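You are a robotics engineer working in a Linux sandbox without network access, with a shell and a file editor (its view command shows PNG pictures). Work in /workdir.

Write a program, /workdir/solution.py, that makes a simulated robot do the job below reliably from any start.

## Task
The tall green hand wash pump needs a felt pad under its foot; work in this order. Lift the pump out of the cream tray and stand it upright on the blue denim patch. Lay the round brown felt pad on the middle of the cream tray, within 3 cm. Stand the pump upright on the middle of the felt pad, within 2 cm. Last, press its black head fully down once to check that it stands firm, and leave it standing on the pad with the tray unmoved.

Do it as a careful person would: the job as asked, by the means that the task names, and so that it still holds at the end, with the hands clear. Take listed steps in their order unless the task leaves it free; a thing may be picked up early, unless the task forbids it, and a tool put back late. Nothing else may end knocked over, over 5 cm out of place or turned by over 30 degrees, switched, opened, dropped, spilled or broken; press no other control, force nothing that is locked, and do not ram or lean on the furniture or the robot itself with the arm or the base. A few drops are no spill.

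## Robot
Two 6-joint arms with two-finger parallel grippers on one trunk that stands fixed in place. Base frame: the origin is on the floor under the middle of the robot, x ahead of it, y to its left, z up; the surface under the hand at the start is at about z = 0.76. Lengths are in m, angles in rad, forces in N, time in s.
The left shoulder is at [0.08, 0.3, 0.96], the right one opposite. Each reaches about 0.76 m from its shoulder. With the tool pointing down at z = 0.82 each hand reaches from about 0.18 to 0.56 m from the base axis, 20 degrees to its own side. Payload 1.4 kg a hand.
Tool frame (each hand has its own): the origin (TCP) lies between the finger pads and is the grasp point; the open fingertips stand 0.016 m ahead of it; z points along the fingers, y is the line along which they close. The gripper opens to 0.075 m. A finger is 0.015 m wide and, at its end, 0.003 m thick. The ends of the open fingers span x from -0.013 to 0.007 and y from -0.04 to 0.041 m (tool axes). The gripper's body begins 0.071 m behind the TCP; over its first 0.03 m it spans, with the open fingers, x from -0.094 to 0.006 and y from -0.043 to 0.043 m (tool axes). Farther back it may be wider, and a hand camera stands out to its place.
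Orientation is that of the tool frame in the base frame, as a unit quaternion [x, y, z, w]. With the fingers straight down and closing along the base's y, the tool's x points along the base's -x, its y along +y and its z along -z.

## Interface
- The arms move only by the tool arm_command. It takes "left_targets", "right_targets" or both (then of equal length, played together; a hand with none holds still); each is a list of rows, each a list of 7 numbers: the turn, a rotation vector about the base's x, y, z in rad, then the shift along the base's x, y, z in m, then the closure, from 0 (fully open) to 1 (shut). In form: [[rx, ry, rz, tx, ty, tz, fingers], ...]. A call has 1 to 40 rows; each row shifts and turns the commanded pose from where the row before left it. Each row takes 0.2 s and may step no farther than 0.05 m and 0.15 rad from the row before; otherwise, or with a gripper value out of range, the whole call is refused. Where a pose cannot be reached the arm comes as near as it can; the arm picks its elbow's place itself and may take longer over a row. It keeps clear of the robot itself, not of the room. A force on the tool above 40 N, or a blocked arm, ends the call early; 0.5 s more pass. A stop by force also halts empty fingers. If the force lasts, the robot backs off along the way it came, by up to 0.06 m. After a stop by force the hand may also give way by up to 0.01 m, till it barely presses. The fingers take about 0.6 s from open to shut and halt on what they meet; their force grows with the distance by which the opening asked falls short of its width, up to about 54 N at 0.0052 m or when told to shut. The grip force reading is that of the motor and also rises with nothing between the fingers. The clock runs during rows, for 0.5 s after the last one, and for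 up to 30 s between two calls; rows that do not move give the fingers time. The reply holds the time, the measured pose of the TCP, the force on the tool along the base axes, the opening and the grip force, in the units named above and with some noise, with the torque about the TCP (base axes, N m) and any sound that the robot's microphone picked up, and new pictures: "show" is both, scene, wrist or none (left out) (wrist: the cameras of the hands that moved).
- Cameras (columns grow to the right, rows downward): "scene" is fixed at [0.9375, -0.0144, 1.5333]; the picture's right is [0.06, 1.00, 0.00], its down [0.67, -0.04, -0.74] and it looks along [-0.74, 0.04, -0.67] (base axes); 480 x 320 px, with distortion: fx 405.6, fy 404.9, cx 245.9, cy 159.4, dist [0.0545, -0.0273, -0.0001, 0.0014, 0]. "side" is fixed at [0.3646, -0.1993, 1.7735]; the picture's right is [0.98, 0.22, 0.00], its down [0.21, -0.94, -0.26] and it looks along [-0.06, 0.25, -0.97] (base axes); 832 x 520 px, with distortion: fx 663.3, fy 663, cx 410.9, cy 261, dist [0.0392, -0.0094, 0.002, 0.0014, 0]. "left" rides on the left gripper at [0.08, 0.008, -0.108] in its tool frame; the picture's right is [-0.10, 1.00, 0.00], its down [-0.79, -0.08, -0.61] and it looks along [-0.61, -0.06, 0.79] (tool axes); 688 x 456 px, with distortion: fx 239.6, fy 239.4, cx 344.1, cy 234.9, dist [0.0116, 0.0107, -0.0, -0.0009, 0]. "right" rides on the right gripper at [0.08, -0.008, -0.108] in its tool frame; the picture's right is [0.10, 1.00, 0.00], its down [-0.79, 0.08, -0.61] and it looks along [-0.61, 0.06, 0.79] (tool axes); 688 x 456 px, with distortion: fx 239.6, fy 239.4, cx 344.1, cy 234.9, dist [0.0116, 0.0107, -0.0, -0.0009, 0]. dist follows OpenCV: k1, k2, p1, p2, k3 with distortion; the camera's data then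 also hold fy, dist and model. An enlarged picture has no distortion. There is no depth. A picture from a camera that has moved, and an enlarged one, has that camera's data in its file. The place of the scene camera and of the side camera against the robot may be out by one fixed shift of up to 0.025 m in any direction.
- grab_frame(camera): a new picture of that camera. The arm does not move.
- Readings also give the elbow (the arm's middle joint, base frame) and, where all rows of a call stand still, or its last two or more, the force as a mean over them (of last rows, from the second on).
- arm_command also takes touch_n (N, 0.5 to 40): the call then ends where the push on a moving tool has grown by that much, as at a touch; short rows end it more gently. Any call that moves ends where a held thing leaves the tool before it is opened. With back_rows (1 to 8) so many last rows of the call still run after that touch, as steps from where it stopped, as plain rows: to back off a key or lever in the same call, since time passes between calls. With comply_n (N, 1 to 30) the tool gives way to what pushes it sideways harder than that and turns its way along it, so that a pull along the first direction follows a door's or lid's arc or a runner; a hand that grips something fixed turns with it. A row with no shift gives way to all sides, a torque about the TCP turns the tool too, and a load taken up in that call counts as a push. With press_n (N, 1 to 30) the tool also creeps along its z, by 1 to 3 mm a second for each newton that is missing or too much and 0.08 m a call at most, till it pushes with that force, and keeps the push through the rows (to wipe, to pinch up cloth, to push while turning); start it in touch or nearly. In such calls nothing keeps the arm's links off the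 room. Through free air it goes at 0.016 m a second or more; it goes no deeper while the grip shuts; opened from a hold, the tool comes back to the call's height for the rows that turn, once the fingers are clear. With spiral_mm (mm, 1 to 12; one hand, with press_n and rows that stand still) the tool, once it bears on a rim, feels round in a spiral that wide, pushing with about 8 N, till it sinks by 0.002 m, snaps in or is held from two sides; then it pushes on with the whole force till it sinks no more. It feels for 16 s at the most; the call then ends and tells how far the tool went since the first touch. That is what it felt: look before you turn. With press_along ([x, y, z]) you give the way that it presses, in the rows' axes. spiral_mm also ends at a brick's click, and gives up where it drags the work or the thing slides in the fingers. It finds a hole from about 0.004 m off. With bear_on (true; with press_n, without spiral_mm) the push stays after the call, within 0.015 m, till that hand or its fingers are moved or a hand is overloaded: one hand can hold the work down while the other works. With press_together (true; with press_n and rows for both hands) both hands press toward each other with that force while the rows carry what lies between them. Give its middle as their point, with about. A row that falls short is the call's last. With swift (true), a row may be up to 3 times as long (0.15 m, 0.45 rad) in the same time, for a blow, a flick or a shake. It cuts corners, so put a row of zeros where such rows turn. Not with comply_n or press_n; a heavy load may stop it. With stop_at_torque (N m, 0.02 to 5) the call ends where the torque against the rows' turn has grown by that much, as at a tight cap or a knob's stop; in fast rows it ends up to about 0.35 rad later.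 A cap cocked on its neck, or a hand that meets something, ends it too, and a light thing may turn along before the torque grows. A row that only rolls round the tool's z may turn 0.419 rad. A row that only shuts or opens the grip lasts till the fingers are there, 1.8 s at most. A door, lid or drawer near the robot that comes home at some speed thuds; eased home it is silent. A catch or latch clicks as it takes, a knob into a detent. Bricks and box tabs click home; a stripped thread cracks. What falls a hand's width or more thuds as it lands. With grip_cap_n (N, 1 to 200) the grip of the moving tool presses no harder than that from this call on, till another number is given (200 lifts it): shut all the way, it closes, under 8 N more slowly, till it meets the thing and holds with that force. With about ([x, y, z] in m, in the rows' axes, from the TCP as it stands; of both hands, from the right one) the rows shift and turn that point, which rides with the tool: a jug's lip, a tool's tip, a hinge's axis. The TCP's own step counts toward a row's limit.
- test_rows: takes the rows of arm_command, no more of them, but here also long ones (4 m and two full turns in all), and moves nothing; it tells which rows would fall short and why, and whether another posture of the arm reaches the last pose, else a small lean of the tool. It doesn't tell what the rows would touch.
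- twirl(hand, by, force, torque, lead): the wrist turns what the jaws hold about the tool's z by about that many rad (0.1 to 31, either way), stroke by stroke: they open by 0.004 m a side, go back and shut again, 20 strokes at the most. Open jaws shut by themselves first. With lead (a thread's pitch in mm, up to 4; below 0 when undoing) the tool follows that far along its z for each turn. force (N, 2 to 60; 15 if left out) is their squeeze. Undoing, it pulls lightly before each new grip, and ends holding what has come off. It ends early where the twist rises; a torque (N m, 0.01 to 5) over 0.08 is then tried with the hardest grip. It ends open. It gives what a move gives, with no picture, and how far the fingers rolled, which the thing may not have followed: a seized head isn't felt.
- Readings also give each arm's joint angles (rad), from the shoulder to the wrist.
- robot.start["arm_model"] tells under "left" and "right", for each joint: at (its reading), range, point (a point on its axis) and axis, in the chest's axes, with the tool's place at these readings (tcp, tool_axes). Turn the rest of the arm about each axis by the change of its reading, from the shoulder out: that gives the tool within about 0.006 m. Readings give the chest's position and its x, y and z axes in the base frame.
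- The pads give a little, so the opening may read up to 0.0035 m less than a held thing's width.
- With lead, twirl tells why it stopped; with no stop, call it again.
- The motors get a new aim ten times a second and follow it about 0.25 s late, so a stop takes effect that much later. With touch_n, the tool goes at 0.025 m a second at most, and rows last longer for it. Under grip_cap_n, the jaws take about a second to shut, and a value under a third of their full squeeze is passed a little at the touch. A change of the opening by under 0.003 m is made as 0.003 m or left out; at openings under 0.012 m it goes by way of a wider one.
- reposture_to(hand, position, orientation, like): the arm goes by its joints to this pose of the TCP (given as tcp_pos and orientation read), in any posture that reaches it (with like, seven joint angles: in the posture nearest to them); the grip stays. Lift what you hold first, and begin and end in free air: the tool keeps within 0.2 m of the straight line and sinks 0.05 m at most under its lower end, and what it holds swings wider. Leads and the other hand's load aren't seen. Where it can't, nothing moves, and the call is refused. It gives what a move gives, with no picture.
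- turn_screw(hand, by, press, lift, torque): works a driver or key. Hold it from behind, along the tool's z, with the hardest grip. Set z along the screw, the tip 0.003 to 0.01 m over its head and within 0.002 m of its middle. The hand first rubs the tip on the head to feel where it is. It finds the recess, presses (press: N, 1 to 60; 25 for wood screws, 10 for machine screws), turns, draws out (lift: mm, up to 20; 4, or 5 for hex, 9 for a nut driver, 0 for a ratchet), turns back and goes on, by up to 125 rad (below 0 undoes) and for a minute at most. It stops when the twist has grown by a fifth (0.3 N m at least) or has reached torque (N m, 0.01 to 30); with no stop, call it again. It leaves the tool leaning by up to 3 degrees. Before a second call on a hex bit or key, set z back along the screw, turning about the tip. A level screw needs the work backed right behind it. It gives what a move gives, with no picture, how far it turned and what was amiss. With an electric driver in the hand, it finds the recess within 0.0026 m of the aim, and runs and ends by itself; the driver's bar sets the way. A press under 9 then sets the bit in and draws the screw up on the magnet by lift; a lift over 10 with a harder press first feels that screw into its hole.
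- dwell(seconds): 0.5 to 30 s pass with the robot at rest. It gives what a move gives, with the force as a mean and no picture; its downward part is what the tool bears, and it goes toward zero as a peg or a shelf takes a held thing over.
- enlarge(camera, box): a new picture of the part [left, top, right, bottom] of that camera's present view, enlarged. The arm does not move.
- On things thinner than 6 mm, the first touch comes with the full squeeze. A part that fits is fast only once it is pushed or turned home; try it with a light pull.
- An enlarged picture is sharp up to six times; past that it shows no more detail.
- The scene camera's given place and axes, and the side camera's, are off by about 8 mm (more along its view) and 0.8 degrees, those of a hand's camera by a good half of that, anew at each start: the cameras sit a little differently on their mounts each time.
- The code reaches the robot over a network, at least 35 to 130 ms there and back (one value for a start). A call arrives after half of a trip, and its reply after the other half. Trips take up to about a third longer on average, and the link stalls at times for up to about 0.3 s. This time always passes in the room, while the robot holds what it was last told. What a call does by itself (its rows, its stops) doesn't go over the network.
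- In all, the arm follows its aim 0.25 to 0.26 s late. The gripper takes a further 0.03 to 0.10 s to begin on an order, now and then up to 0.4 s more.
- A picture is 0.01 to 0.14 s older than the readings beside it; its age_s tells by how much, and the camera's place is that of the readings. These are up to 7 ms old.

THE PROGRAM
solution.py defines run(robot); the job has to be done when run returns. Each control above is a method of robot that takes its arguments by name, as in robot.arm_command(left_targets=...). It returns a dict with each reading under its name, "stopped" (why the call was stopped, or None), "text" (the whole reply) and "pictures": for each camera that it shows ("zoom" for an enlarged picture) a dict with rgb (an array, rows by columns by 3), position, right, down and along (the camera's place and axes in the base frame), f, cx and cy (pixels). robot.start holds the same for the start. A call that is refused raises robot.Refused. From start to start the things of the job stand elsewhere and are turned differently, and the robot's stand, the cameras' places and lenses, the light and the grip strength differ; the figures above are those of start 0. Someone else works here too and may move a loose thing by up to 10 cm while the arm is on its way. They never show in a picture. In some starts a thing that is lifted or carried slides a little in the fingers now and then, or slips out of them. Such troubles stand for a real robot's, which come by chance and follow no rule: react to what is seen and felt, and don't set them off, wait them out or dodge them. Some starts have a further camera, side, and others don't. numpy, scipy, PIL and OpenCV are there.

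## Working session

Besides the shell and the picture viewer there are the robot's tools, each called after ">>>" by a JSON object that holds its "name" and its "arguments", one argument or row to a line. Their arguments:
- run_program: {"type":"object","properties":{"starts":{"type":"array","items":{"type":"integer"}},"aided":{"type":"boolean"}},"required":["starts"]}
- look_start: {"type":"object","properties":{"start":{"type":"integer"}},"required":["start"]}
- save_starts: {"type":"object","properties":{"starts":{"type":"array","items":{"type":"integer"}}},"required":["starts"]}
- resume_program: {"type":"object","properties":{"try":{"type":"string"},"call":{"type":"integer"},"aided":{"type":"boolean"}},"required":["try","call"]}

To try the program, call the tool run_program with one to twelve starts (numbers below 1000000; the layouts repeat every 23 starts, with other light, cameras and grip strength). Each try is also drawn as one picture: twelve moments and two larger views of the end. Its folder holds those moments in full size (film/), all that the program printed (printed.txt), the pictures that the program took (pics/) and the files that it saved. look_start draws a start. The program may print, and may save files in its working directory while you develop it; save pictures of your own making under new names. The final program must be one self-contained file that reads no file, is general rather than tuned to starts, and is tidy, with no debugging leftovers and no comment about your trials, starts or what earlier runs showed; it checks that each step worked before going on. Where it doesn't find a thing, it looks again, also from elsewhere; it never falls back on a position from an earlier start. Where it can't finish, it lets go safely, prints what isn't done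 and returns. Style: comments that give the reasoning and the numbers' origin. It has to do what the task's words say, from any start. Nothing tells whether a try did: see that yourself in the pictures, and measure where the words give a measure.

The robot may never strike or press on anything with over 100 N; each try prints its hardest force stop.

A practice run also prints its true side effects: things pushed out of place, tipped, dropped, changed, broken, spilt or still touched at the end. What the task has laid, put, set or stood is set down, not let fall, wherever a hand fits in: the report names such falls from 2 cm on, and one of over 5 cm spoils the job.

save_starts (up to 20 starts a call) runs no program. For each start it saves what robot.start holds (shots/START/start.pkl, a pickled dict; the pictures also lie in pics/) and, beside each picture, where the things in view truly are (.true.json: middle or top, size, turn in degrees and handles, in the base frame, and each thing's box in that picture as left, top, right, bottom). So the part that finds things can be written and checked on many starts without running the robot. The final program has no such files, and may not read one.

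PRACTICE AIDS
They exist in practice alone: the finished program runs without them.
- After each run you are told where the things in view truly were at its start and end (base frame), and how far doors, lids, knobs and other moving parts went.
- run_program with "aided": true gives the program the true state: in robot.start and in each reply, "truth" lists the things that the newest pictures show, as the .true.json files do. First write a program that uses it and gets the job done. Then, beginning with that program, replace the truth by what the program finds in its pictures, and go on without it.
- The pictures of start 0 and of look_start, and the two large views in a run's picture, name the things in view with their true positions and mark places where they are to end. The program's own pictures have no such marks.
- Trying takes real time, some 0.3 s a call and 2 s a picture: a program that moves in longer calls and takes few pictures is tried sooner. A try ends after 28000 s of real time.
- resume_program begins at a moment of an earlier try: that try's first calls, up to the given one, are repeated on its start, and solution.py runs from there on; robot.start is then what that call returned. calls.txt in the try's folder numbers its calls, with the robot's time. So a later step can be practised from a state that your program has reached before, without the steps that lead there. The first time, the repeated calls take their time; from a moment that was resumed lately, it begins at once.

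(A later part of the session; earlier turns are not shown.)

```bash
cd /workdir; ls; wc -l src/*.py; cat build.sh; cat src/a_core.py src/b_arm.py
```

```text
build.sh
dev
pics
runs
shots
solution.py
src
src_v1
start0
   98 src/a_core.py
  178 src/b_arm.py
  369 src/c_vision.py
  394 src/d_job.py
 1039 total
#!/bin/bash
cd /workdir
python3 - "$@" <<'P'
import sys
parts=[open(f'src/{f}.py').read().rstrip('\n') for f in ('a_core','b_arm','c_vision','d_job')]
s='\n\n\n'.join(parts)+'\n'
if 'final' not in sys.argv: s+=open('dev/hook.py').read()
open('solution.py','w').write(s);compile(s,'solution.py','exec');print(s.count('\n'),'lines')
P
import copy

import cv2
import numpy as np
from scipy.linalg import block_diag
from scipy.spatial.transform import Rotation

UP = np.array([0.0, 0.0, 1.0])
TABLE = 0.76
WORK_AREA = np.array([0.29, -0.42]), np.array([0.70, 0.48])     # the part of the table that the hands reach
OVERHEAD = TABLE + 0.225     # a TCP this high has fingers and camera above the standing pump


class Setback(Exception):
    """A step has gone wrong; with the hands free again it can be tried anew."""


# Colour cues: weights on log(R, G, B), only ever compared across an edge, which
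# cancels exposure and colour cast.  Then the step that counts as a full edge
# (about half of what the thing shows against wood) and how much the edge counts.
GREEN = np.array([-1.0, 1.5, -0.5, 0.15, 1.0])
PALE = np.array([-1.0, 0.0, 1.0, 0.10, 1.0])
CREAM = np.array([-0.4, 0.0, 1.0, 0.10, 1.0])
BRIGHT = np.array([0.33, 0.33, 0.33, 0.12, 1.0])
DARK = np.array([-0.33, -0.33, -0.33, 0.25, 1.0])
FAINT = np.array([1, 1, 1, 1, 0.3])     # factor for an edge that doesn't show from everywhere


def unit(v):
    return v / (np.linalg.norm(v, axis=-1, keepdims=True) + 1e-12)


def turn(rotvec):
    return cv2.Rodrigues(np.asarray(rotvec, float))[0]


def turn_between(start, end):
    return Rotation.from_matrix(end @ start.T).as_rotvec()


def heading(angle):
    """Level unit vector(s) at this angle from the base's x."""
    return np.stack([np.cos(angle), np.sin(angle), np.zeros_like(angle)], -1)


def tool_axes(yaw, lean):
    """Fingers down, then leant toward the heading yaw; the jaws stay level."""
    return turn([0, 0, yaw]) @ turn([0, np.pi - lean, 0])


class Chain:
    """An arm's kinematics, from the model that the robot gives at the start."""

    JOINTS = [0, 1, 3, 4, 5, 6]     # of the seven readings, the third never moves

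    def __init__(self, start, side):
        model, chest = start["arm_model"][side], np.array(start["chest position"])
        self.at = np.array(model["at"])[self.JOINTS]
        self.points = np.array(model["point"])[self.JOINTS] + chest
        self.axes = unit(np.array(model["axis"])[self.JOINTS])
        self.limits = np.array(model["range"])[self.JOINTS]
        self.tcp = np.array(model["tcp"]) + chest
        self.tool = Rotation.from_matrix(np.array(model["tool_axes"]).T).as_matrix()

    def forward(self, joints):
        """TCP, tool axes and the Jacobian (shift rows, then turn rows)."""
        frame, origin, axes, points = np.eye(3), np.zeros(3), [], []
        for axis, point, angle in zip(self.axes, self.points, joints - self.at):
            axes.append(frame @ axis)
            points.append(frame @ point + origin)
            frame = frame @ turn(axis * angle)
            origin = points[-1] - frame @ point
        tcp = frame @ self.tcp + origin
        jacobian = np.vstack([np.cross(axes, tcp - np.array(points)).T, np.array(axes).T])
        return tcp, frame @ self.tool, jacobian

    def inverse(self, pos, axes, joints):
        """Joint angles near the given ones that reach the pose."""
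        for _ in range(40):
            tcp, tool, jacobian = self.forward(joints)
            miss = np.r_[pos - tcp, turn_between(tool, axes)]
            if np.abs(miss).max() < 1e-6:
                break
            step = np.linalg.solve(jacobian.T @ jacobian + 1e-5 * np.eye(6), jacobian.T @ miss)
            joints = joints + step * min(1.0, 0.3 / np.abs(step).max())
        return joints

    def spare(self, joints):
        """How far (rad) the arm is from its nearest joint limit or an end of the elbow's use."""
        straight, folded = 0.6, 2.9     # past these the arm is at full stretch or meets itself
        return min((joints - self.limits[:, 0]).min(), (self.limits[:, 1] - joints).min(),
                   joints[2] - straight, folded - joints[2])

    def shifted(self, joints, pos, axes, change):
        """Where a pose reached at these joint angles goes when they change."""
        pos0, axes0, _ = self.forward(joints)
        pos1, axes1, _ = self.forward(joints + change)
        return pos + pos1 - pos0, axes1 @ axes0.T @ axes
class Arm:
    """One arm: what it reads, how that differs from the truth, and how to place it exactly."""

    WIDEST = 0.075
    # Motor torque (N m) per radian that a joint lags its command, from the force and joint readings.
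    STIFFNESS = np.array([80, 80, 80, 10, 10, 10])
    # Friction holds each joint at least this far (rad) behind its command.
    PLAY = np.array([0.003, 0.007, 0.007, 0.006, 0.004, 0.004])
    # The tool truly lies 2 to 6 degrees from its reading, mostly owing to the wrist joints.
    UNCALIBRATED = np.diag(np.radians([1, 1, 1, 3, 3, 3]) ** 2)

    def __init__(self, robot, side):
        self.robot, self.side, self.chain = robot, side, Chain(robot.start, side)
        self.closure = 0.0
        self.load = 0.0                     # upward force (N) that the tool is told to exert
        self.play = np.zeros(6)             # +1 or -1: the way each joint last moved
        self.mount_error = np.zeros(3)      # true less given place of the camera, in the tool's axes
        self.take_readings(robot.start)
        self.offset = np.zeros(6)           # true less read joint angles
        self.doubt, self.calibrated_at = self.UNCALIBRATED, self.joints

    def take_readings(self, reply):
        self.joints = np.array(reply[self.side + "_joint angles"])[Chain.JOINTS]
        self.read = (np.array(reply[self.side + "_tcp_pos"]),
                     Rotation.from_quat(reply[self.side + "_orientation"]).as_matrix())
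        self.width = reply[self.side + "_width"]

    @property
    def pose(self):
        return self.chain.shifted(self.joints, *self.read, self.offset)

    @property
    def pos(self):
        return self.pose[0]

    def doubt_at(self, joints):
        """Covariance of the offsets; they drift by about half a degree per radian of travel."""
        travel = min(np.abs(joints - self.calibrated_at).max(), 1.0)
        return self.doubt + np.eye(6) * (0.001 ** 2 + (0.01 * travel) ** 2)

    def adopt(self, view):
        self.offset, self.doubt, self.calibrated_at = view.offset, view.doubt, view.joints

    def view(self):
        return View(self, self.robot.grab_frame(camera=self.side)["pictures"][self.side])

    def bearing(self, point):
        """Heading from the shoulder to a point: along it the arm reaches farthest."""
        x, y, _ = point - self.chain.points[0]
        return np.arctan2(y, x)

    def spare(self, pos, axes):
        """Room (rad) that the joints have left at a pose; negative if it is out of reach."""
        joints = self.chain.inverse(pos, axes, self.joints + self.offset)
        reached = np.linalg.norm(self.chain.forward(joints)[0] - pos) < 0.001
        return self.chain.spare(joints - self.offset) if reached else -1.0

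    def send(self, steps, **options):
        """Play rows; False if they fell short of a pose that is out of reach."""
        rows = [[*map(float, step), float(self.closure)] for step in steps]
        reply = self.robot.arm_command(**{self.side + "_targets": rows}, **options)
        self.take_readings(reply)
        if reply["stopped"]:
            self.load = 0.0     # a stop sets the command back to where the tool is
            raise Setback(f"the {self.side} arm was stopped: {reply['stopped']}")
        return not any("out of reach" in key for key in reply)

    def open_to(self, width):
        self.closure = 1 - width / self.WIDEST
        self.send(np.zeros((2, 6)))

    def shut(self, force):
        self.closure = 1.0
        self.send(np.zeros((4, 6)), grip_cap_n=force)

    def lead(self, joints):
        """How far (rad) the command has to be ahead of these joint angles to hold them."""
        return self.chain.forward(joints)[2][2] * self.load / self.STIFFNESS + self.PLAY * self.play

    def give(self):
        """Shift (m) and turn (rad) of the tool for each newton that pushes it up."""
        jacobian = self.chain.forward(self.joints)[2]
        return jacobian @ (jacobian[2] / self.STIFFNESS)

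    def hardest_push(self):
        """The most (N) that it can push down here: with the tool 0.4 rad off its command it counts as blocked."""
        return 0.36 / np.linalg.norm(self.give()[3:])

    def rows_to(self, pos, axes, pace, load):
        """Rows for one straight, eased move to a true pose, at most pace metres each.

        Rows shift the command, not the tool, so whatever else the command
        leads by is kept, and repeating a move removes what error is left.
        """
        true = self.joints + self.offset
        (now, now_axes), (model, model_axes, _) = self.pose, self.chain.forward(true)
        change = self.chain.inverse(pos + model - now, axes @ now_axes.T @ model_axes, true) - true
        start, start_axes = self.chain.shifted(self.joints, *self.read, self.lead(self.joints))
        # A joint that reverses must first cross its play.
        arriving = np.linalg.lstsq(self.chain.forward(true + change)[2],
                                   np.r_[pos - now, turn_between(now_axes, axes)], rcond=None)[0]
        self.play = np.where(np.abs(change) > 0.0015, np.sign(arriving), self.play)
        self.load = load
        end, end_axes = self.chain.shifted(self.joints, *self.read, change + self.lead(self.joints + change))
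        swing, shift = turn_between(start_axes, end_axes), end - start
        count = min(38, 1 + int(1.5 * max(np.linalg.norm(shift), np.linalg.norm(swing) / 3.5) / pace))
        time = np.linspace(0, 1, count + 1)
        shares = np.r_[np.diff(time * time * (3 - 2 * time)), 0]
        return np.outer(shares, np.r_[swing, shift])

    def move(self, pos, axes, pace=0.035, load=None):
        """One move; if it runs into something, the arm goes back to where it came from."""
        start, start_load = self.pose, self.load
        try:
            return self.send(self.rows_to(pos, axes, pace, start_load if load is None else load))
        except Setback as stop:
            if "held thing" not in str(stop):
                self.send(self.rows_to(*start, pace, start_load))
            raise

    def go(self, pos, axes, within=0.008, pace=0.035, load=None):
        """Move to a true pose and correct until the tool is within this distance of it."""
        start = self.pose
        for corrections in range(6):
            in_reach = self.move(pos, axes, pace, load)
            now, now_axes = self.pose
            miss = np.linalg.norm(pos - now)
            if not in_reach or (miss < within and np.linalg.norm(turn_between(now_axes, axes)) < 0.01 + 3 * within):
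                break
            if corrections and miss > 0.016:    # friction leaves 0.013 at the most
                self.move(*start, pace)
                raise Setback(f"something is in the {self.side} hand's way")

    def travel(self, pos, axes, within=0.008):
        """Go up, across and down, so as to pass over the standing pump."""
        now, now_axes = self.pose
        if np.linalg.norm((pos - now)[:2]) > 0.04:
            if now[2] < OVERHEAD - 0.02:
                self.move(np.r_[now[:2], OVERHEAD], now_axes)
            if pos[2] < OVERHEAD - 0.02:
                self.move(np.r_[pos[:2], OVERHEAD], axes)
        self.go(pos, axes, within)

    def touch_down(self, pos, axes, force, below=0.015):
        """Sink onto what is at pos, or up to this far below it, and rest this force (N) on it.

        False if nothing is there.  The force reading is mostly friction at
        these loads, so the touch shows as a step that the tool doesn't follow.
        From there on only the load is raised, as further steps would bend the
        wrist and shove the thing underneath.  A tool that sinks under the
        load was merely held up by friction.
        """
        step, load, push, sinking = 0.002, self.load, 0.0, True
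        self.move(pos + 3 * step * UP, axes, 0.01)
        while sinking or push < force:
            height = self.pos[2]
            if height < pos[2] - below:
                self.load = load
                return False
            if sinking:
                if push == 0:
                    place, axes = self.pose
                push, self.load = 0.0, load
                self.move(np.r_[place[:2], height - step], axes)
            else:
                push = min(force, 2 * push + step / self.give()[2])
                self.move(*self.pose, load=load - push)
            sinking = height - self.pos[2] > step / 2
        return True

    def lift_off(self, height, load=0.0):
        """Take the push off, then go straight up until the tool has truly risen by this much."""
        goal = self.pos[2] + height
        self.move(*self.pose, load=load)
        for _ in range(8):
            pos, axes = self.pose
            if pos[2] < goal:
                self.move(pos + max(goal - pos[2], 0.001) * UP, axes, 0.01)
```

```bash
cd /workdir; cat src/d_job.py
```

```text
LOOKOUTS = {"left": [(0.48, 0.05), (0.48, 0.28), (0.45, -0.15)],
            "right": [(0.48, 0.02), (0.48, -0.22), (0.45, 0.15)]}
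TIP = np.array([0.003, 0.0, 0.016])
HOLD_HEIGHT, PUMP_WEIGHT, CARRY_HEIGHT = 0.105, 2.7, TABLE + 0.052
ATTEMPTS = 5


def apart(a, b):
    return np.linalg.norm((a - b)[:2])


class Job:
    def __init__(self, robot):
        self.robot, self.left, self.right = robot, Arm(robot, "left"), Arm(robot, "right")
        middle = np.r_[np.mean(WORK_AREA, 0), TABLE]
        self.pump, self.tray, self.pad = Pump(middle + Tray.FLOOR * UP), Tray(middle), Pad(np.r_[LOOKOUTS['left'][1], TABLE])
        self.denim = None
        self.held = None        # while the pump is held: its foot and axes in the tool's axes
        self.lean = self.collar = self.offset_at_tray = None
        self.between = np.zeros(3)   # a place as the left arm has it, less as the right arm has it

    # ---- seeing

    def look(self, arm, *things, anywhere=False):
        """Take a picture and find the things afresh; each may have been moved by 0.1 m."""
        view, found = arm.view(), []
        for thing in things:
            area = WORK_AREA if anywhere else (thing.pos[:2] - 0.12, thing.pos[:2] + 0.12)
            if locate(view, thing, *area, found):
                found.append(thing)
        if found:
            arm.adopt(view)
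        return view if len(found) == len(things) else None

    def watch(self, arm, point, back=0.2):
        yaw = arm.bearing(point)
        for back in back + np.array([0, -0.04, 0.04, -0.08, 0.08, 0.12, 0.16]):
            pose = np.r_[(point - back * heading(yaw))[:2], OVERHEAD - 0.015], tool_axes(yaw, np.radians(35))
            if arm.spare(*pose) > 0.05:
                break
        if np.linalg.norm(pose[0] - arm.pos) > 0.02:
            arm.travel(*pose)

    def find(self, arm, *things):
        """Look from where the hand is, then from other places, until all the things show."""
        view = self.look(arm, *things)
        for spot in [things[0].pos[:2], *LOOKOUTS[arm.side]]:
            if view:
                break
            self.watch(arm, np.r_[spot, TABLE], 0.17)
            view = self.look(arm, *things, anywhere=True)
        if not view:
            raise Setback("can't see the " + " and the ".join(type(thing).__name__.lower() for thing in things))
        return view

    def find_patch(self):
        """Have the left camera find the denim patch."""
        for spot, back in ((self.denim, 0.36), (self.denim, 0.3), (self.tray.pos, 0.24), (self.tray.pos + [0, -0.3, 0], 0.36)):
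            if spot is not None:
                self.watch(self.left, spot, back)
                denim = find_denim(self.left.view())
                if denim is not None:
                    self.denim = denim
                    return
        raise Setback("can't see the denim patch")

    def survey(self):
        for arm in (self.left, self.right):
            view = View(arm, self.robot.start["pictures"][arm.side])
            fingers = Fingers(view)
            fit(view, [fingers], reaches=(16, 12, 8, 5, 3, 2, 2))
            arm.mount_error = (view.tcp - fingers.pos) @ view.tool
        self.watch(self.left, np.r_[LOOKOUTS["left"][0], TABLE], 0.23)
        self.look(self.left, self.pump, self.tray, self.pad, anywhere=True)
        self.watch(self.left, self.tray.pos)
        self.denim = find_denim(self.find(self.left, self.pump, self.tray))
        print("denim", self.denim is not None and self.denim * 1000)
        self.tray_at_start = self.tray.pos
        if self.denim is None:
            self.find_patch()
        self.watch(self.right, self.pump.pos, 0.16)
        self.find(self.right, self.pump, self.tray)
        self.between = (self.tray_at_start - self.tray.pos) * [1, 1, 0]

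    # ---- the pump

    def facing(self, point, back, lean):
        yaw = self.right.bearing(point)
        for lean in lean - np.radians([0, 10, 20, 30]) * (back > 0.04):
            pose = point - back * heading(yaw), tool_axes(yaw, lean)
            if self.right.spare(*pose) > 0:
                break
        return pose

    def grasp_pump(self, goal):
        arm = self.right
        self.find(arm, self.pump)
        self.lean = max(np.radians([60, 70, 50]), key=lambda lean: min(0.1, *(
            arm.spare(*self.facing(place + HOLD_HEIGHT * UP, 0, lean)) for place in (self.pump.pos, goal))))
        for back, rise, go in ((0.11, 0.03, arm.travel), (0.055, 0.0, arm.go), (0.0, 0.0, arm.go)):
            aimed = self.pump.pos
            go(*self.facing(aimed + (HOLD_HEIGHT + rise) * UP, back, self.lean), 0.003 + back / 20)
            if not self.look(arm, self.pump) or apart(self.pump.pos, aimed) > 0.008 + back / 5:
                raise Setback("the pump isn't where it was")
        arm.go(*self.facing(self.pump.pos + HOLD_HEIGHT * UP, 0, self.lean), 0.003)
        arm.shut(40)
        tcp, tool = arm.pose
        self.held, self.collar = ((self.pump.pos - tcp) @ tool, tool.T), None
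        self.see_in_hand()
        if self.tray.inside(self.pump.pos + self.between) > 0:
            self.spy()
            self.offset_at_tray = arm.offset

    def holds_pump(self):
        return self.held is not None and abs(self.right.width - 2 * Pump.RADIUS) < 0.005

    def held_pump(self):
        tcp, tool = self.right.pose
        return Pump(tcp + tool @ self.held[0], tool @ self.held[1])

    def see_in_hand(self):
        """Follow the pump as it slides down in the fingers."""
        if not self.holds_pump():
            raise Setback("the pump isn't in the fingers")
        shift = self.held_pump().collar_shift(self.right.view())
        print("collar", shift and shift * 1000)
        if shift is not None:
            self.collar = shift if self.collar is None else self.collar
            foot, axes = self.held
            self.held = foot + (shift - self.collar) * axes[:, 2], axes

    def holding_pose(self, foot):
        """The right hand's pose that has the held pump upright with its foot here."""
        axes = tool_axes(self.right.bearing(foot), self.lean)
        axes = turn(np.cross(axes @ self.held[1][:, 2], UP)) @ axes
        return foot - axes @ self.held[0], axes

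    def carry(self, place=None):
        arm = self.right
        place = self.held_pump().pos if place is None else place
        arm.go(*self.holding_pose(np.r_[place[:2], CARRY_HEIGHT]), 0.004, 0.015, PUMP_WEIGHT)
        self.see_in_hand()

    def spy(self):
        """The held pump as the left camera sees it, while it stands at a known height."""
        felt = self.held_pump().pos
        self.watch(self.left, self.tray.pos)
        view = self.left.view()
        pump = HeldPump(np.r_[(felt + self.between)[:2], self.pump.pos[2]], slack=(0.03, 0.03, 0.0005, 0.02, 0.02, 0.02))
        if not locate(view, pump, pump.pos[:2] - 0.04, pump.pos[:2] + 0.04, calibrate=False):
            raise Setback("the left camera can't see the held pump")
        self.between = (pump.pos - felt) * [1, 1, 0]
        print("spy", pump.pos * 1000, self.between * 1000, np.degrees(pump.axes[:2, 2]))
        return pump

    def set_down(self, foot):
        arm = self.right
        arm.go(*self.holding_pose(foot + 0.018 * UP), 0.003, 0.012)
        self.see_in_hand()
        if not arm.touch_down(*self.holding_pose(foot), PUMP_WEIGHT, 0.03):
            raise Setback("the pump met nothing to stand on")
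        self.pump = Pump(np.r_[self.held_pump().pos[:2], foot[2]])

    def let_go(self):
        arm = self.right
        self.held = None
        for gap in (0.004, 0.004, 0.009):
            arm.open_to(2 * Pump.RADIUS + gap)
        arm.open_to(Arm.WIDEST)
        self.back_off()

    def back_off(self):
        arm = self.right
        pos = arm.pos
        arm.go(*self.facing(pos + 0.005 * UP, 0.055, self.lean), 0.01, 0.015)
        arm.go(*self.facing(pos + 0.03 * UP, 0.11, self.lean))

    def pump_to_denim(self):
        if self.held is None:
            self.grasp_pump(self.denim)
        self.carry()
        for _ in range(3):
            aimed = self.denim
            self.carry(aimed - self.between)
            self.find_patch()
            print("denim", self.denim * 1000)
            if apart(self.denim, aimed) < 0.015:
                break
        self.set_down(self.denim - self.between)
        self.let_go()
        view = self.find(self.right, self.pump)
        ring = self.pump.pos + 0.032 * heading(self.right.bearing(self.pump.pos) + np.linspace(1.4, 4.9, 16))
        print("ring", view.denim_at(ring).mean(), view.shows(view.project(ring)).mean())
        if view.denim_at(ring).sum() < 0.7 * view.shows(view.project(ring)).sum():
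            raise Setback("the pump isn't on the denim patch")

    # ---- the pad

    def pad_grip(self, view):
        """Heading off the arm's own, lean and opening with which the left hand fits round the pad."""
        arm, choices = self.left, []
        others = clutter(view, self.pad.pos, 0.16)
        others = others[(self.tray.inside(others) < -0.04) & (np.linalg.norm(others - self.pad.pos, axis=1) > 0.025)]
        for lean in np.radians([25, 35, 45]):
            if self.tip_pose(self.tray.pos + 0.06 * UP, 0, lean)[2] < 0.1:
                continue
            for twist in np.radians(np.arange(-100, 101, 20)):
                pos, axes, spare = self.tip_pose(self.pad.pos, twist, lean)
                if min(spare, self.tip_pose(self.pad.pos + 0.07 * UP, twist, lean)[2]) < 0.05:
                    continue
                skin = pos + Fingers.skin(0.044) @ axes.T
                room = np.hypot(self.tray.inside(skin), np.maximum(skin[:, 2] - TABLE - Tray.RIM, 0)).min()
                if len(others):
                    across = np.linalg.norm((skin[:, None] - others)[..., :2], axis=-1).min(1)
                    room = min(room, np.hypot(across, np.maximum(skin[:, 2] - TABLE - 0.06, 0)).min())
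                choices.append((min(room, 0.018) - 0.003 * abs(twist) - 0.01 * lean, twist, lean, room))
        if not choices:
            raise Setback("the pad is out of reach")
        print("grip", np.array(max(choices)) * [1000, 57.3, 57.3, 1000], len(others))
        return max(choices)[1:3]

    def tip_pose(self, place, twist, lean):
        axes = tool_axes(self.left.bearing(place) + twist, lean)
        pos = place - axes @ TIP
        return pos, axes, self.left.spare(pos, axes)

    def holds_pad(self):
        return self.left.closure == 1 and abs(self.left.width - 2 * Pad.RADIUS + 0.002) < 0.005

    def pad_off_middle(self):
        self.watch(self.left, self.tray.pos)
        self.find(self.left, self.pad, self.tray)
        return apart(self.pad.pos, self.tray.pos)

    def leave_pad(self, pos, axes, below=0.015):
        arm = self.left
        arm.touch_down(pos, axes, 1.0, below)
        arm.lift_off(0.0025)
        arm.open_to(0.036)
        arm.go(arm.pos + 0.05 * UP, arm.pose[1], 0.01, 0.015)
        arm.open_to(Arm.WIDEST)

    def lay_pad(self):
        arm = self.left
        self.watch(arm, self.pad.pos, 0.12)
        view = self.find(arm, self.pad, self.tray)
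        self.pad.pos[2] = TABLE + Tray.FLOOR * (self.tray.inside(self.pad.pos) > 0)
        twist, lean = self.pad_grip(view)
        to_middle = np.r_[(self.tray.pos - self.pad.pos)[:2], TABLE + Tray.FLOOR - self.pad.pos[2]]
        arm.open_to(0.044)
        for rise, go in ((0.07, arm.travel), (0.018, arm.go)):
            aimed = self.pad.pos
            go(*self.tip_pose(aimed + rise * UP, twist, lean)[:2], 0.002 + rise / 25)
            if not self.look(arm, self.pad) or apart(self.pad.pos, aimed) > 0.004 + rise / 5:
                raise Setback("the pad isn't where it was")
        if not arm.touch_down(*self.tip_pose(self.pad.pos, twist, lean)[:2], 1.5):
            raise Setback("the fingers didn't reach the table")
        arm.lift_off(0.0003)
        arm.shut(10)
        middle = self.pad.pos + to_middle
        for place, turned in ((self.pad.pos, twist), (middle, 0)):
            if not self.holds_pad():
                raise Setback("the pad isn't in the fingers")
            arm.go(*self.tip_pose(np.r_[place[:2], TABLE + 0.047], turned, lean)[:2], 0.004, 0.02)
        arm.go(*self.tip_pose(middle + 0.016 * UP, 0, lean)[:2], 0.003, 0.02)
        self.pad = Pad(middle)
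        self.leave_pad(*self.tip_pose(middle, 0, lean)[:2])
        if self.pad_off_middle() > 0.018:
            raise Setback("the pad isn't on the middle of the tray")

    def pump_to_pad(self):
        arm = self.right
        self.grasp_pump(self.tray.pos)
        for allowed in (0.005, 0.006, 0.008, 0.008):
            self.carry()
            if self.offset_at_tray is not None:
                arm.offset = self.offset_at_tray
            self.carry(self.tray.pos - self.between + self.tray.axes @ [0, -0.06, 0])
            if self.pad_off_middle() > 0.022:
                self.pump_to_denim()
                self.lay_pad()
                raise Setback("the pad had left the middle of the tray")
            top = np.r_[self.pad.pos[:2], TABLE + Tray.FLOOR + Pad.HEIGHT]
            self.carry(top - self.between)
            self.set_down(top - self.between)
            if apart(self.spy().pos, top) < allowed:
                break
            arm.lift_off(0.008, PUMP_WEIGHT)
        else:
            raise Setback("the pump keeps missing the middle of the pad")
        self.let_go()
        pump = Pump(top)
        if not locate(self.left.view(), pump, top[:2] - 0.05, top[:2] + 0.05, calibrate=False):
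            raise Setback("the pump isn't standing upright on the pad")
        print("onpad", (pump.pos - top) * 1000)
        if apart(pump.pos, top) > 0.008:
            raise Setback("the pump isn't on the middle of the pad")
        self.watch(arm, self.pump.pos)
        self.find(arm, self.pump)
        self.stood_at, self.pump = self.pump.pos, pump

    # ---- pressing

    def tip_height(self):
        """How far the left fingertips are above the pump's foot, as their own camera sees it."""
        view = self.left.view()
        pump = Pump(self.pump.pos, slack=(0.004, 0.004, 0.01, 0.02, 0.02, 0.02))
        fit(view, [pump])
        return (view.tcp + view.tool @ TIP - pump.pos) @ pump.axes[:, 2]

    def touch_head(self):
        arm = self.left
        self.find(arm, self.pump)
        for lean in np.radians([35, 40, 45, 50, 60]):
            if self.tip_pose(self.pump.pos + (Pump.TOP + 0.03) * UP, 0, lean)[2] > 0.15:
                break
        arm.shut(30)
        for back, rise in ((0.06, 0.03), (0.0, 0.016)):
            aimed = self.pump.pos
            above = aimed + (Pump.TOP + rise) * UP - back * heading(arm.bearing(aimed))
            arm.go(*self.tip_pose(above, 0, lean)[:2], 0.003 + back / 20, 0.02)
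            if not self.look(arm, self.pump) or apart(self.pump.pos, aimed) > 0.012:
                raise Setback("the pump isn't where it was")
        if not arm.touch_down(*self.tip_pose(self.pump.pos + Pump.TOP * UP, 0, lean)[:2], 1.0):
            raise Setback("the fingers missed the pump's head")

    def press(self):
        arm = self.left
        touch, axes = arm.pose
        heights, sink = [self.tip_height()], 0.002
        print("tip", heights[0] * 1000, arm.hardest_push())
        for load in np.linspace(1, min(arm.hardest_push(), 17), 11)[1:]:
            before, axes = arm.pose
            arm.move(np.r_[touch[:2], before[2] - sink], axes, 0.01, -load)
            sink = np.clip(before[2] - arm.pos[2], 0.0005, 0.003)
            heights.append(self.tip_height())
            print("tip", load, heights[-1] * 1000)
            if heights[0] - heights[-1] > 0.009 and heights[-3] - heights[-1] < 0.001:
                break
        rise = (touch[2] - arm.pos[2]) / 5
        for load in np.linspace(load, 0, 6)[1:]:
            arm.move(np.r_[touch[:2], arm.pos[2] + rise], arm.pose[1], 0.012, -load)
        arm.go(touch + 0.025 * UP, axes, 0.005, 0.012)
        self.watch(arm, self.pump.pos)
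        if heights[0] - heights[-1] < 0.01:
            raise Setback("the head didn't go fully down")
        self.pump.pos = self.stood_at
        if not self.look(self.right, self.pump) or apart(self.pump.pos, self.stood_at) > 0.006:
            raise Setback("the pump didn't stay on the pad")

    # ---- setbacks

    def free_right(self):
        arm = self.right
        if self.holds_pump():
            self.carry()
            self.carry(self.denim - self.between)
            self.set_down(self.denim - self.between)
            self.let_go()
        elif arm.closure > 0:
            self.pump.pos[:2], self.held = self.held_pump().pos[:2], None
            arm.open_to(Arm.WIDEST)
            self.back_off()

    def free_left(self):
        arm = self.left
        if self.holds_pad():
            self.leave_pad(*arm.pose, 0.06)
        arm.go(np.r_[arm.pos[:2], max(arm.pos[2], OVERHEAD)], arm.pose[1], 0.01, 0.025, load=0)
        arm.open_to(Arm.WIDEST)

    def attempt(self, step, times):
        for _ in range(times):
            try:
                step()
                return True
            except Setback as setback:
                print("Setback:", setback)
            for free in (self.free_left, self.free_right):
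                for _ in range(3):
                    try:
                        free()
                        break
                    except Setback as setback:
                        print("Setback:", setback)
        return False


def run(robot):
    job = Job(robot)
    for step in (job.survey, job.pump_to_denim, job.lay_pad, job.pump_to_pad, job.touch_head, job.press):
        if not job.attempt(step, 1 if step == job.press else ATTEMPTS):
            print("Not done:", step.__name__)
            return
```

```bash
cd /workdir; cat src/c_vision.py
```

```text
class View:
    """A hand camera's picture, with the camera placed as well as is known."""

    def __init__(self, arm, picture):
        self.arm, self.joints, self.read, self.width = arm, arm.joints, arm.read, arm.width
        self.rgb = cv2.GaussianBlur(np.asarray(picture["rgb"], np.float32), (0, 0), 0.7) + 12
        self.log = np.log(self.rgb)
        self.focal = np.array([picture["f"], picture.get("fy", picture["f"])])
        self.centre = np.array([picture["cx"], picture["cy"]])
        self.dist = np.array(picture.get("dist", np.zeros(5)), float)
        camera = Rotation.from_matrix(np.c_[picture["right"], picture["down"], picture["along"]])
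        pos, axes = self.read
        self.mount = (np.array(picture["position"]) - pos) @ axes, axes.T @ camera.as_matrix()
        self.place(arm.offset)
        self.free = np.ones(self.rgb.shape[:2], np.float32)
        for part in Fingers.cover(self.width):
            corners = self.project(self.tcp + part @ self.tool.T)
            cv2.fillConvexPoly(self.free, cv2.convexHull(corners.clip(-9e3, 9e3).astype(np.int32)), 0)

    def place(self, offset):
        self.offset = offset
        self.tcp, self.tool = self.arm.chain.shifted(self.joints, *self.read, offset)
        self.eye = self.tcp + self.tool @ (self.mount[0] + self.arm.mount_error)
        self.axes = self.tool @ self.mount[1]

    def project(self, points):
        seen = (points - self.eye) @ self.axes
        x, y = np.moveaxis(seen[..., :2] / np.maximum(seen[..., 2:], 1e-3), -1, 0)
        k1, k2, p1, p2, k3 = self.dist
        r2 = np.minimum(x * x + y * y, 4)       # 4 is past the picture's corners
        gain = 1 + r2 * (k1 + r2 * (k2 + r2 * k3))
        return self.centre + self.focal * np.stack(
            [x * gain + 2 * p1 * x * y + p2 * (r2 + 2 * x * x),
             y * gain + 2 * p2 * x * y + p1 * (r2 + 2 * y * y)], -1)

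    @staticmethod
    def sample(image, pixels):
        """Bilinear values at any array of pixels; zero outside the picture."""
        flat = pixels.reshape(-1, 2).astype(np.float32)
        grid = np.resize(flat, (len(flat) // 1024 + 1, 1024, 2))    # remap wants a 2-D grid
        values = cv2.remap(image, grid, None, cv2.INTER_LINEAR)
        return values.reshape(-1, *image.shape[2:])[:len(flat)].reshape(pixels.shape[:-1] + image.shape[2:])

    def shows(self, pixels):
        """Whether pixels are in the picture and not behind the camera's own gripper."""
        return self.sample(self.free, pixels) > 0.999

    def hue(self, points):
        """log(G/R) and log(B/G) at points in the room, less the table's; zero where they are hidden.

        Most of the table is bare wood, so its median takes out the colour cast.
        """
        table, pixels = self.project(table_grid(*WORK_AREA, 0.01) + TABLE * UP), self.project(points)
        wood = np.median(np.diff(self.sample(self.log, table))[self.shows(table)], 0)
        return (np.diff(self.sample(self.log, pixels)) - wood) * self.shows(pixels)[..., None]

    def denim_at(self, points):
        # Against wood, denim has at least 0.36 more blue to green, and the cream tray at most 0.23.
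        return self.hue(points)[..., 1] > 0.3

    def edges(self, pixels, normals, cues, reach):
        """Look along outward normals for where the cue drops: offsets (px) and weights."""
        steps = np.arange(-reach - 3, reach + 3.1, 0.5)
        line = pixels[:, None] + steps[:, None] * normals[:, None]
        beside = normals[:, None, ::-1] * [-1.5, 1.5]
        colour = sum(self.sample(self.rgb, line + k * beside) for k in (-1, 0, 1)) / 3 + 1e-3
        # Blur mixes pixel values, so the drop is taken on those, not on their
        # logarithm, which would shift the edge toward its darker side.
        inside = np.roll(colour, 5, 1)
        drop = ((np.roll(colour, 2, 1) - np.roll(colour, -2, 1)) / inside * cues[:, None, :3]).sum(2)
        step = (np.log(inside / np.roll(colour, -5, 1)) * cues[:, None, :3]).sum(2) / cues[:, 3:4]
        peak = (drop >= np.roll(drop, 1, 1)) & (drop > np.roll(drop, -1, 1)) & (np.abs(steps) <= reach)
        strength = np.minimum(step, 2 * drop / cues[:, 3:4]).clip(0, 3) * peak
        best = (strength * np.exp(-(steps / reach) ** 2)).argmax(1).clip(1, len(steps) - 2)
        row = np.arange(len(best))
        before, top, after = (drop[row, best + k] for k in (-1, 0, 1))
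        offsets = steps[best] + 0.25 * (before - after) / np.minimum(before - 2 * top + after, -1e-9)
        return offsets.clip(-reach, reach), ((strength[row, best] - 0.3) / 0.7).clip(0, 1)


class Thing:
    """A rigid thing of known shape.  pos is the middle of its underside."""

    RESTING = (0.05, 0.05, 0.0005, 0.002, 0.002, 0.2)   # slack (m, rad) of a thing on a level top
    LOOSE = (0.02, 0.02, 0.02, 0.2, 0.2, 0.2)           # and of one in the air

    def __init__(self, pos, axes=np.eye(3), slack=RESTING):
        self.pos, self.axes, self.slack = np.array(pos, float), axes, np.array(slack)
        self.support = 0.0      # share of the visible outline that lay on edges at the last fit
        self.points = 0         # and how many outline points that is

    def seen(self, view):
        return self.support >= self.ENOUGH[0] and self.points >= self.ENOUGH[1]

    def pieces(self, eye):
        """Curves of the outline as (points, outward directions, cue), all in the thing's axes."""
        raise NotImplementedError

    def outline(self, view):
        """Outline points in the room, their pixels, outward normals there and cues."""
        pieces = self.pieces((view.eye - self.pos) @ self.axes)
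        points, along, outward = (np.vstack(part) @ self.axes.T for part in zip(*(
            (curve, unit(np.gradient(curve, axis=0)), np.broadcast_to(out, curve.shape))
            for curve, out, _ in pieces)))
        points += self.pos
        pixels = view.project(points)
        normals = unit(view.project(points + 1e-4 * along) - pixels)[:, ::-1] * [-1, 1]
        normals *= np.sign(((view.project(points + 1e-4 * outward) - pixels) * normals).sum(1))[:, None]
        return points, pixels, normals, np.vstack([np.tile(cue, (len(curve), 1)) for curve, _, cue in pieces])

    def visible(self, view, pixels):
        return view.shows(pixels)


class Fingers(Thing):
    """The camera's own fingers, in the tool's axes."""

    # Corners (x, distance outside the gripping face, z) of the two edges that the camera sees.
    BACK = np.array([[0.006, 0.0036, 0.0133], [0.006, 0.0078, -0.0103], [0.006, 0.0227, -0.0457]])
    FACE = np.array([[-0.0042, 0.0, 0.0153], [-0.0134, 0.0, 0.0056], [-0.0522, 0.0, -0.0507]])

    def __init__(self, view):
        super().__init__(view.tcp, view.tool, (0.004, 0.004, 0.004, 0.007, 0.007, 0.007))
        self.width = view.width

    def pieces(self, eye):
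        return [((np.linspace(a, b, 12)[1:-1] + [0, self.width / 2, 0]) * [1, side, 1], [0, side * out, 0], DARK)
                for side in (1, -1) for edge, out in ((self.BACK, 1), (self.FACE, -1))
                for a, b in zip(edge, edge[1:])]

    def visible(self, view, pixels):
        return np.ones(len(pixels), bool)

    @classmethod
    def skin(cls, width):
        """Points along the fingers' edges and round the camera: what could touch a neighbour."""
        finger = np.vstack([np.linspace(a, b, 6) for edge in (cls.BACK, cls.FACE) for a, b in zip(edge, edge[1:])])
        finger += [0, width / 2, 0]
        camera = [[x, y, z] for x in (0.06, 0.1) for y in (-0.025, 0.025) for z in (-0.09, -0.125)]
        return np.vstack([finger, finger * [1, -1, 1], camera])

    @classmethod
    def cover(cls, width):
        """Point sets whose hulls hide the room: each finger with a 2 mm margin, and the body."""
        finger = np.vstack([cls.BACK + [0, 0.002, 0.005], cls.FACE - [0, 0.002, 0],
                            [[0.006, -0.002, 0.018], [0.006, 0.029, -0.055], [-0.07, -0.002, -0.075]]])
        finger += [0, width / 2, 0]
        body = [[0.006, y, z] for z in (-0.058, -0.14) for y in (-0.05, 0.05)]
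        return finger, finger * [1, -1, 1], np.array(body)


class Pump(Thing):
    """Green bottle with a cone at the top, then black collar, stem and head."""

    RADIUS, SHOULDER, NECK_RADIUS, NECK, COLLAR, TOP = 0.0235, 0.1275, 0.0135, 0.139, 0.152, 0.182
    BLUR = 0.004        # its colour ends one pixel, or this many rad, inside its outline
    MARGIN, ENOUGH = 0.008, (0.68, 25)

    def pieces(self, eye):
        toward, distance = np.arctan2(eye[1], eye[0]), np.hypot(eye[0], eye[1])
        slope = (self.NECK_RADIUS - self.RADIUS) / (self.NECK - self.SHOULDER)
        body, pieces = self.RADIUS - self.BLUR * distance, []
        for low, high, widening, count in ((0.002, self.SHOULDER, 0, 26), (self.SHOULDER, self.NECK, slope, 6)):
            height = np.linspace(low, high, count)[1:-1, None]
            radius = body + widening * (height - self.SHOULDER)
            # Sight lines graze a cone this far round from the side facing the eye.
            graze = (body + widening * (eye[2] - self.SHOULDER)) / distance
            if abs(graze) < 0.9:
                for out in heading(toward + np.arccos(graze) * np.array([1, -1])):
                    pieces.append((radius * out + height * UP, out, GREEN))
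        near = heading(toward + np.linspace(-1.1, 1.1, 12))
        pieces.append((body * near, -UP, GREEN))
        pieces.append((self.NECK_RADIUS * near[2:-2] + self.NECK * UP, UP, BRIGHT))
        return pieces

    def collar_shift(self, view):
        """How far up its axis the collar's top shows from where it should; None if it doesn't show.

        For the holding hand's camera, which sees the black collar from below
        against the bright room, on both sides of the stem.
        """
        eye = (view.eye - self.pos) @ self.axes
        rim = self.NECK_RADIUS * heading(np.arctan2(eye[1], eye[0]) + np.array([-0.9, -0.7, -0.5, 0.5, 0.7, 0.9]))
        shifts = np.arange(0.008, -0.03, -0.0005)
        points = self.pos + (rim[:, None] + (self.COLLAR + shifts[:, None]) * UP) @ self.axes.T
        bright = view.sample(view.log, view.project(points)).mean((0, 2))
        drop = bright[:-6] - bright[6:]
        edges = np.flatnonzero((drop[1:-1] > 0.7) & (drop[1:-1] >= drop[:-2]) & (drop[1:-1] > drop[2:]))
        return shifts[edges[0] + 4] if len(edges) else None


class HeldPump(Pump):
    """The pump as the other hand's camera sees it: only the part below the holding fingers."""

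    ENOUGH = 0.7, 22

    def pieces(self, eye):
        return [(curve[curve[:, 2] < 0.085], out, cue) for curve, out, cue in super().pieces(eye) if curve[0, 2] < 0.02]


class Tray(Thing):
    """Open box with rounded corners; its long sides run along its own y."""

    HALF, CORNER, RIM, WALL, FLOOR = np.array([0.0704, 0.12]), 0.016, 0.034, 0.003, 0.004
    MARGIN, ENOUGH = 0.004, (0.65, 30)

    def pieces(self, eye):
        pieces = []
        for k, out in enumerate(heading(np.arange(4) * np.pi / 2)):
            depth, length = self.HALF[k % 2], self.HALF[1 - k % 2] - self.CORNER
            side = depth * out + np.linspace(-length, length, 20)[:, None] * np.cross(UP, out)
            rim = side + self.RIM * UP
            # The whole tray is paler than wood, and its rim brighter than the wall that shows below it.
            if eye @ out > depth + 0.01:
                pieces += [(rim, out, CREAM), (side + self.FLOOR * UP, out, PALE * FAINT)]
            else:
                pieces += [(rim, out, PALE), (rim - self.WALL * (out + UP / 2), -out, BRIGHT * FAINT)]
        return pieces

    def inside(self, points):
        """How far points are within the walls, seen from above; negative outside."""
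        beyond = np.abs((points - self.pos) @ self.axes)[..., :2] - self.HALF
        return -np.linalg.norm(np.maximum(beyond, 0), axis=-1) - np.minimum(beyond.max(-1), 0)

    def visible(self, view, pixels):
        # Where the outline is green or nearly black, the pump or the other hand is in front.
        shown = view.shows(pixels)
        if not shown.any():
            return shown
        colour = view.sample(view.log, pixels)
        colour = colour - np.median(colour[shown], 0)
        return shown & (colour @ GREEN[:3] < 0.18) & (colour @ DARK[:3] < 0.9)


class Pad(Thing):
    """Flat brown disc."""

    RADIUS, HEIGHT = 0.014, 0.004
    MARGIN, ENOUGH = 0.004, (0.85, 22)

    def pieces(self, eye):
        # The outline is the lower edge on the near side and the upper edge on the far side.
        near = heading(np.arctan2(eye[1], eye[0]) + np.linspace(-1.45, 1.45, 16))
        return [(self.RADIUS * near, near, DARK), (self.HEIGHT * UP - self.RADIUS * near, -near, DARK)]

    def seen(self, view):
        # Many dark spots have such an outline, but the felt has nearly the wood's
        # hue (within 0.1 of the figures below) and is 0.6 or more darker than all round it.
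        circle, top = heading(np.arange(12) * np.pi / 6), self.pos + self.HEIGHT * UP
        felt, around = top + 0.006 * circle, view.project(top + 0.023 * circle)
        brown = np.abs(np.median(view.hue(felt), 0) - [-0.1, 0.1]).max() < 0.2
        lighter = view.sample(view.log, around).mean(1) - np.median(view.sample(view.log, view.project(felt))) > 0.25
        near = np.linalg.norm(self.pos - view.eye) < 0.45       # farther off it is under 15 px wide
        return super().seen(view) and near and brown and (lighter | ~view.shows(around)).mean() > 0.7


def fit(view, things, calibrate=False, reaches=(10, 7, 5, 3, 2, 2)):
    """Move the things' outlines onto the picture's edges, within their slack.

    With calibrate, the arm's joint offsets move too: things known to rest
    level on the table tell the camera's true tilt and height.
    """
    arm, origins = view.arm, [(thing.pos, thing.axes) for thing in things]
    base = arm.offset if calibrate else view.offset
    prior = block_diag(np.linalg.inv(arm.doubt_at(view.joints)) if calibrate else 1e12 * np.eye(6),
                       *(np.diag(thing.slack ** -2.0) for thing in things))
    change, found = np.zeros(len(prior)), [None] * len(things)
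    change[:6] = view.offset - base
    for reach in reaches:
        for search in (True, False, False):
            jacobian = arm.chain.forward(view.joints + view.offset)[2]
            normal, pull = prior.copy(), -prior @ change
            for i, thing in enumerate(things):
                points, pixels, normals, cues = thing.outline(view)
                if search or len(points) != len(found[i][0]):
                    offsets, weights = view.edges(pixels, normals, cues, reach)
                    edges = pixels + offsets[:, None] * normals
                    shown = thing.visible(view, pixels) * cues[:, 4]
                    found[i] = edges, weights * shown * thing.visible(view, edges), shown
                edges, weights, shown = found[i]
                miss = ((edges - pixels) * normals).sum(1)
                slope = np.stack([((view.project(points + 1e-4 * e) - pixels) * normals).sum(1)
                                  for e in np.eye(3)], 1) / 1e-4
                rows = np.zeros((len(points), len(prior)))
                rows[:, :6] = -np.c_[slope, np.cross(points - view.tcp, slope)] @ jacobian
                rows[:, 6 * i + 6:6 * i + 12] = np.c_[slope, np.cross(points - thing.pos, slope)]
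                # Cauchy weights drop edges that belong to something else.
                trust = weights / (1 + (miss / (0.3 * reach)) ** 2)
                normal += rows.T @ (rows * trust[:, None])
                pull += rows.T @ (trust * miss)
                thing.points = shown[(weights > 0) & (np.abs(miss) < 1.2)].sum()
                thing.support = thing.points / max(shown.sum(), 1)
            change += np.linalg.solve(normal, pull)
            view.place(base + change[:6])
            for thing, (pos, axes), moved in zip(things, origins, change[6:].reshape(-1, 6)):
                thing.pos, thing.axes = pos + moved[:3], turn(moved[3:]) @ axes
    view.doubt = np.linalg.inv(normal)[:6, :6]


def table_grid(low, high, step):
    xs, ys = (np.arange(a, b + 1e-6, step) for a, b in zip(low, high))
    return np.stack(np.meshgrid(xs, ys, [0.0], indexing="ij"), -1)[:, :, 0]


def search(view, thing, low, high, count=4):
    """The few places between the corners low and high where the thing's outline shows best."""
    shifts = table_grid([-0.018] * 2, [0.018] * 2, 0.004).reshape(-1, 3)
    probe, scored = copy.copy(thing), []
    for tile in table_grid(np.add(low, 0.02), np.add(high, 0.019), 0.04).reshape(-1, 3):
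        probe.pos = tile + thing.pos[2] * UP
        points, pixels, normals, cues = (part[::2] for part in probe.outline(view))
        if view.shows(pixels).mean() < 0.3:
            continue
        pixels = view.project(points + shifts[:, None])
        margin = thing.MARGIN * view.focal[0] / np.linalg.norm(probe.pos - view.eye) * normals
        inside, outside = pixels - margin, pixels + margin
        step = ((view.sample(view.log, inside) - view.sample(view.log, outside)) * cues[:, :3]).sum(2)
        score = (step / cues[:, 3] / 2).clip(-1, 1) * view.shows(inside) * view.shows(outside)
        score = score @ cues[:, 4] / cues[:, 4].sum()
        scored.append((score.max(), probe.pos + shifts[score > score.max() - 0.02].mean(0)))
    places = []
    for score, pos in sorted(scored, key=lambda item: -item[0]):
        if score > 0.2 and all(np.linalg.norm(pos - other) > 0.01 for other in places):
            places.append(pos)
    return places[:count]


def locate(view, thing, low, high, known=(), calibrate=True):
    """The thing where it fits the picture best, together with those known in it; None if nowhere."""
    offset, best = view.offset, None
    for pos in [thing.pos] + search(view, thing, low, high):
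        view.place(offset)
        trial = [copy.copy(other) for other in (*known, thing)]
        trial[-1].pos = pos
        fit(view, trial, calibrate)
        score = sum(other.points for other in trial)
        if all(other.seen(view) for other in trial) and (best is None or score > best[0]):
            best = score, trial, view.offset, view.doubt
    if best is None:
        view.place(offset)
        return False
    _, trial, offset, view.doubt = best
    view.place(offset)
    for original, fitted in zip((*known, thing), trial):
        vars(original).update(vars(fitted))
    return True


def find_denim(view):
    """Middle of the patch's upper face; None if it doesn't show."""
    step, thickness = 0.003, 0.004
    grid = table_grid(*WORK_AREA, step) + (TABLE + thickness) * UP
    mask = cv2.morphologyEx(view.denim_at(grid).astype(np.uint8), cv2.MORPH_OPEN, np.ones((3, 3), np.uint8))
    best = None
    for outline in cv2.findContours(mask, cv2.RETR_EXTERNAL, cv2.CHAIN_APPROX_NONE)[0]:
        # The enclosing rectangle bridges what the pump or a hand hides.
        (column, row), sides, _ = cv2.minAreaRect(outline)
        short, long = np.sort(sides) * step
        area = cv2.contourArea(outline)
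        if 0.07 < short < 0.17 and 0.10 < long < 0.22 and (best is None or area > best[0]):
            best = area, grid[0, 0] + [row * step, column * step, 0]


def clutter(view, around, radius):
    """Points near a place on the table where something other than wood shows."""
    grid = table_grid(around[:2] - radius, around[:2] + radius, 0.006) + TABLE * UP
    odd = np.abs(view.hue(grid)).max(-1) > 0.45     # grain and shadow change the wood's hue by up to 0.25
    return grid[cv2.morphologyEx(odd.astype(np.uint8), cv2.MORPH_OPEN, np.ones((3, 3), np.uint8)) > 0]
```

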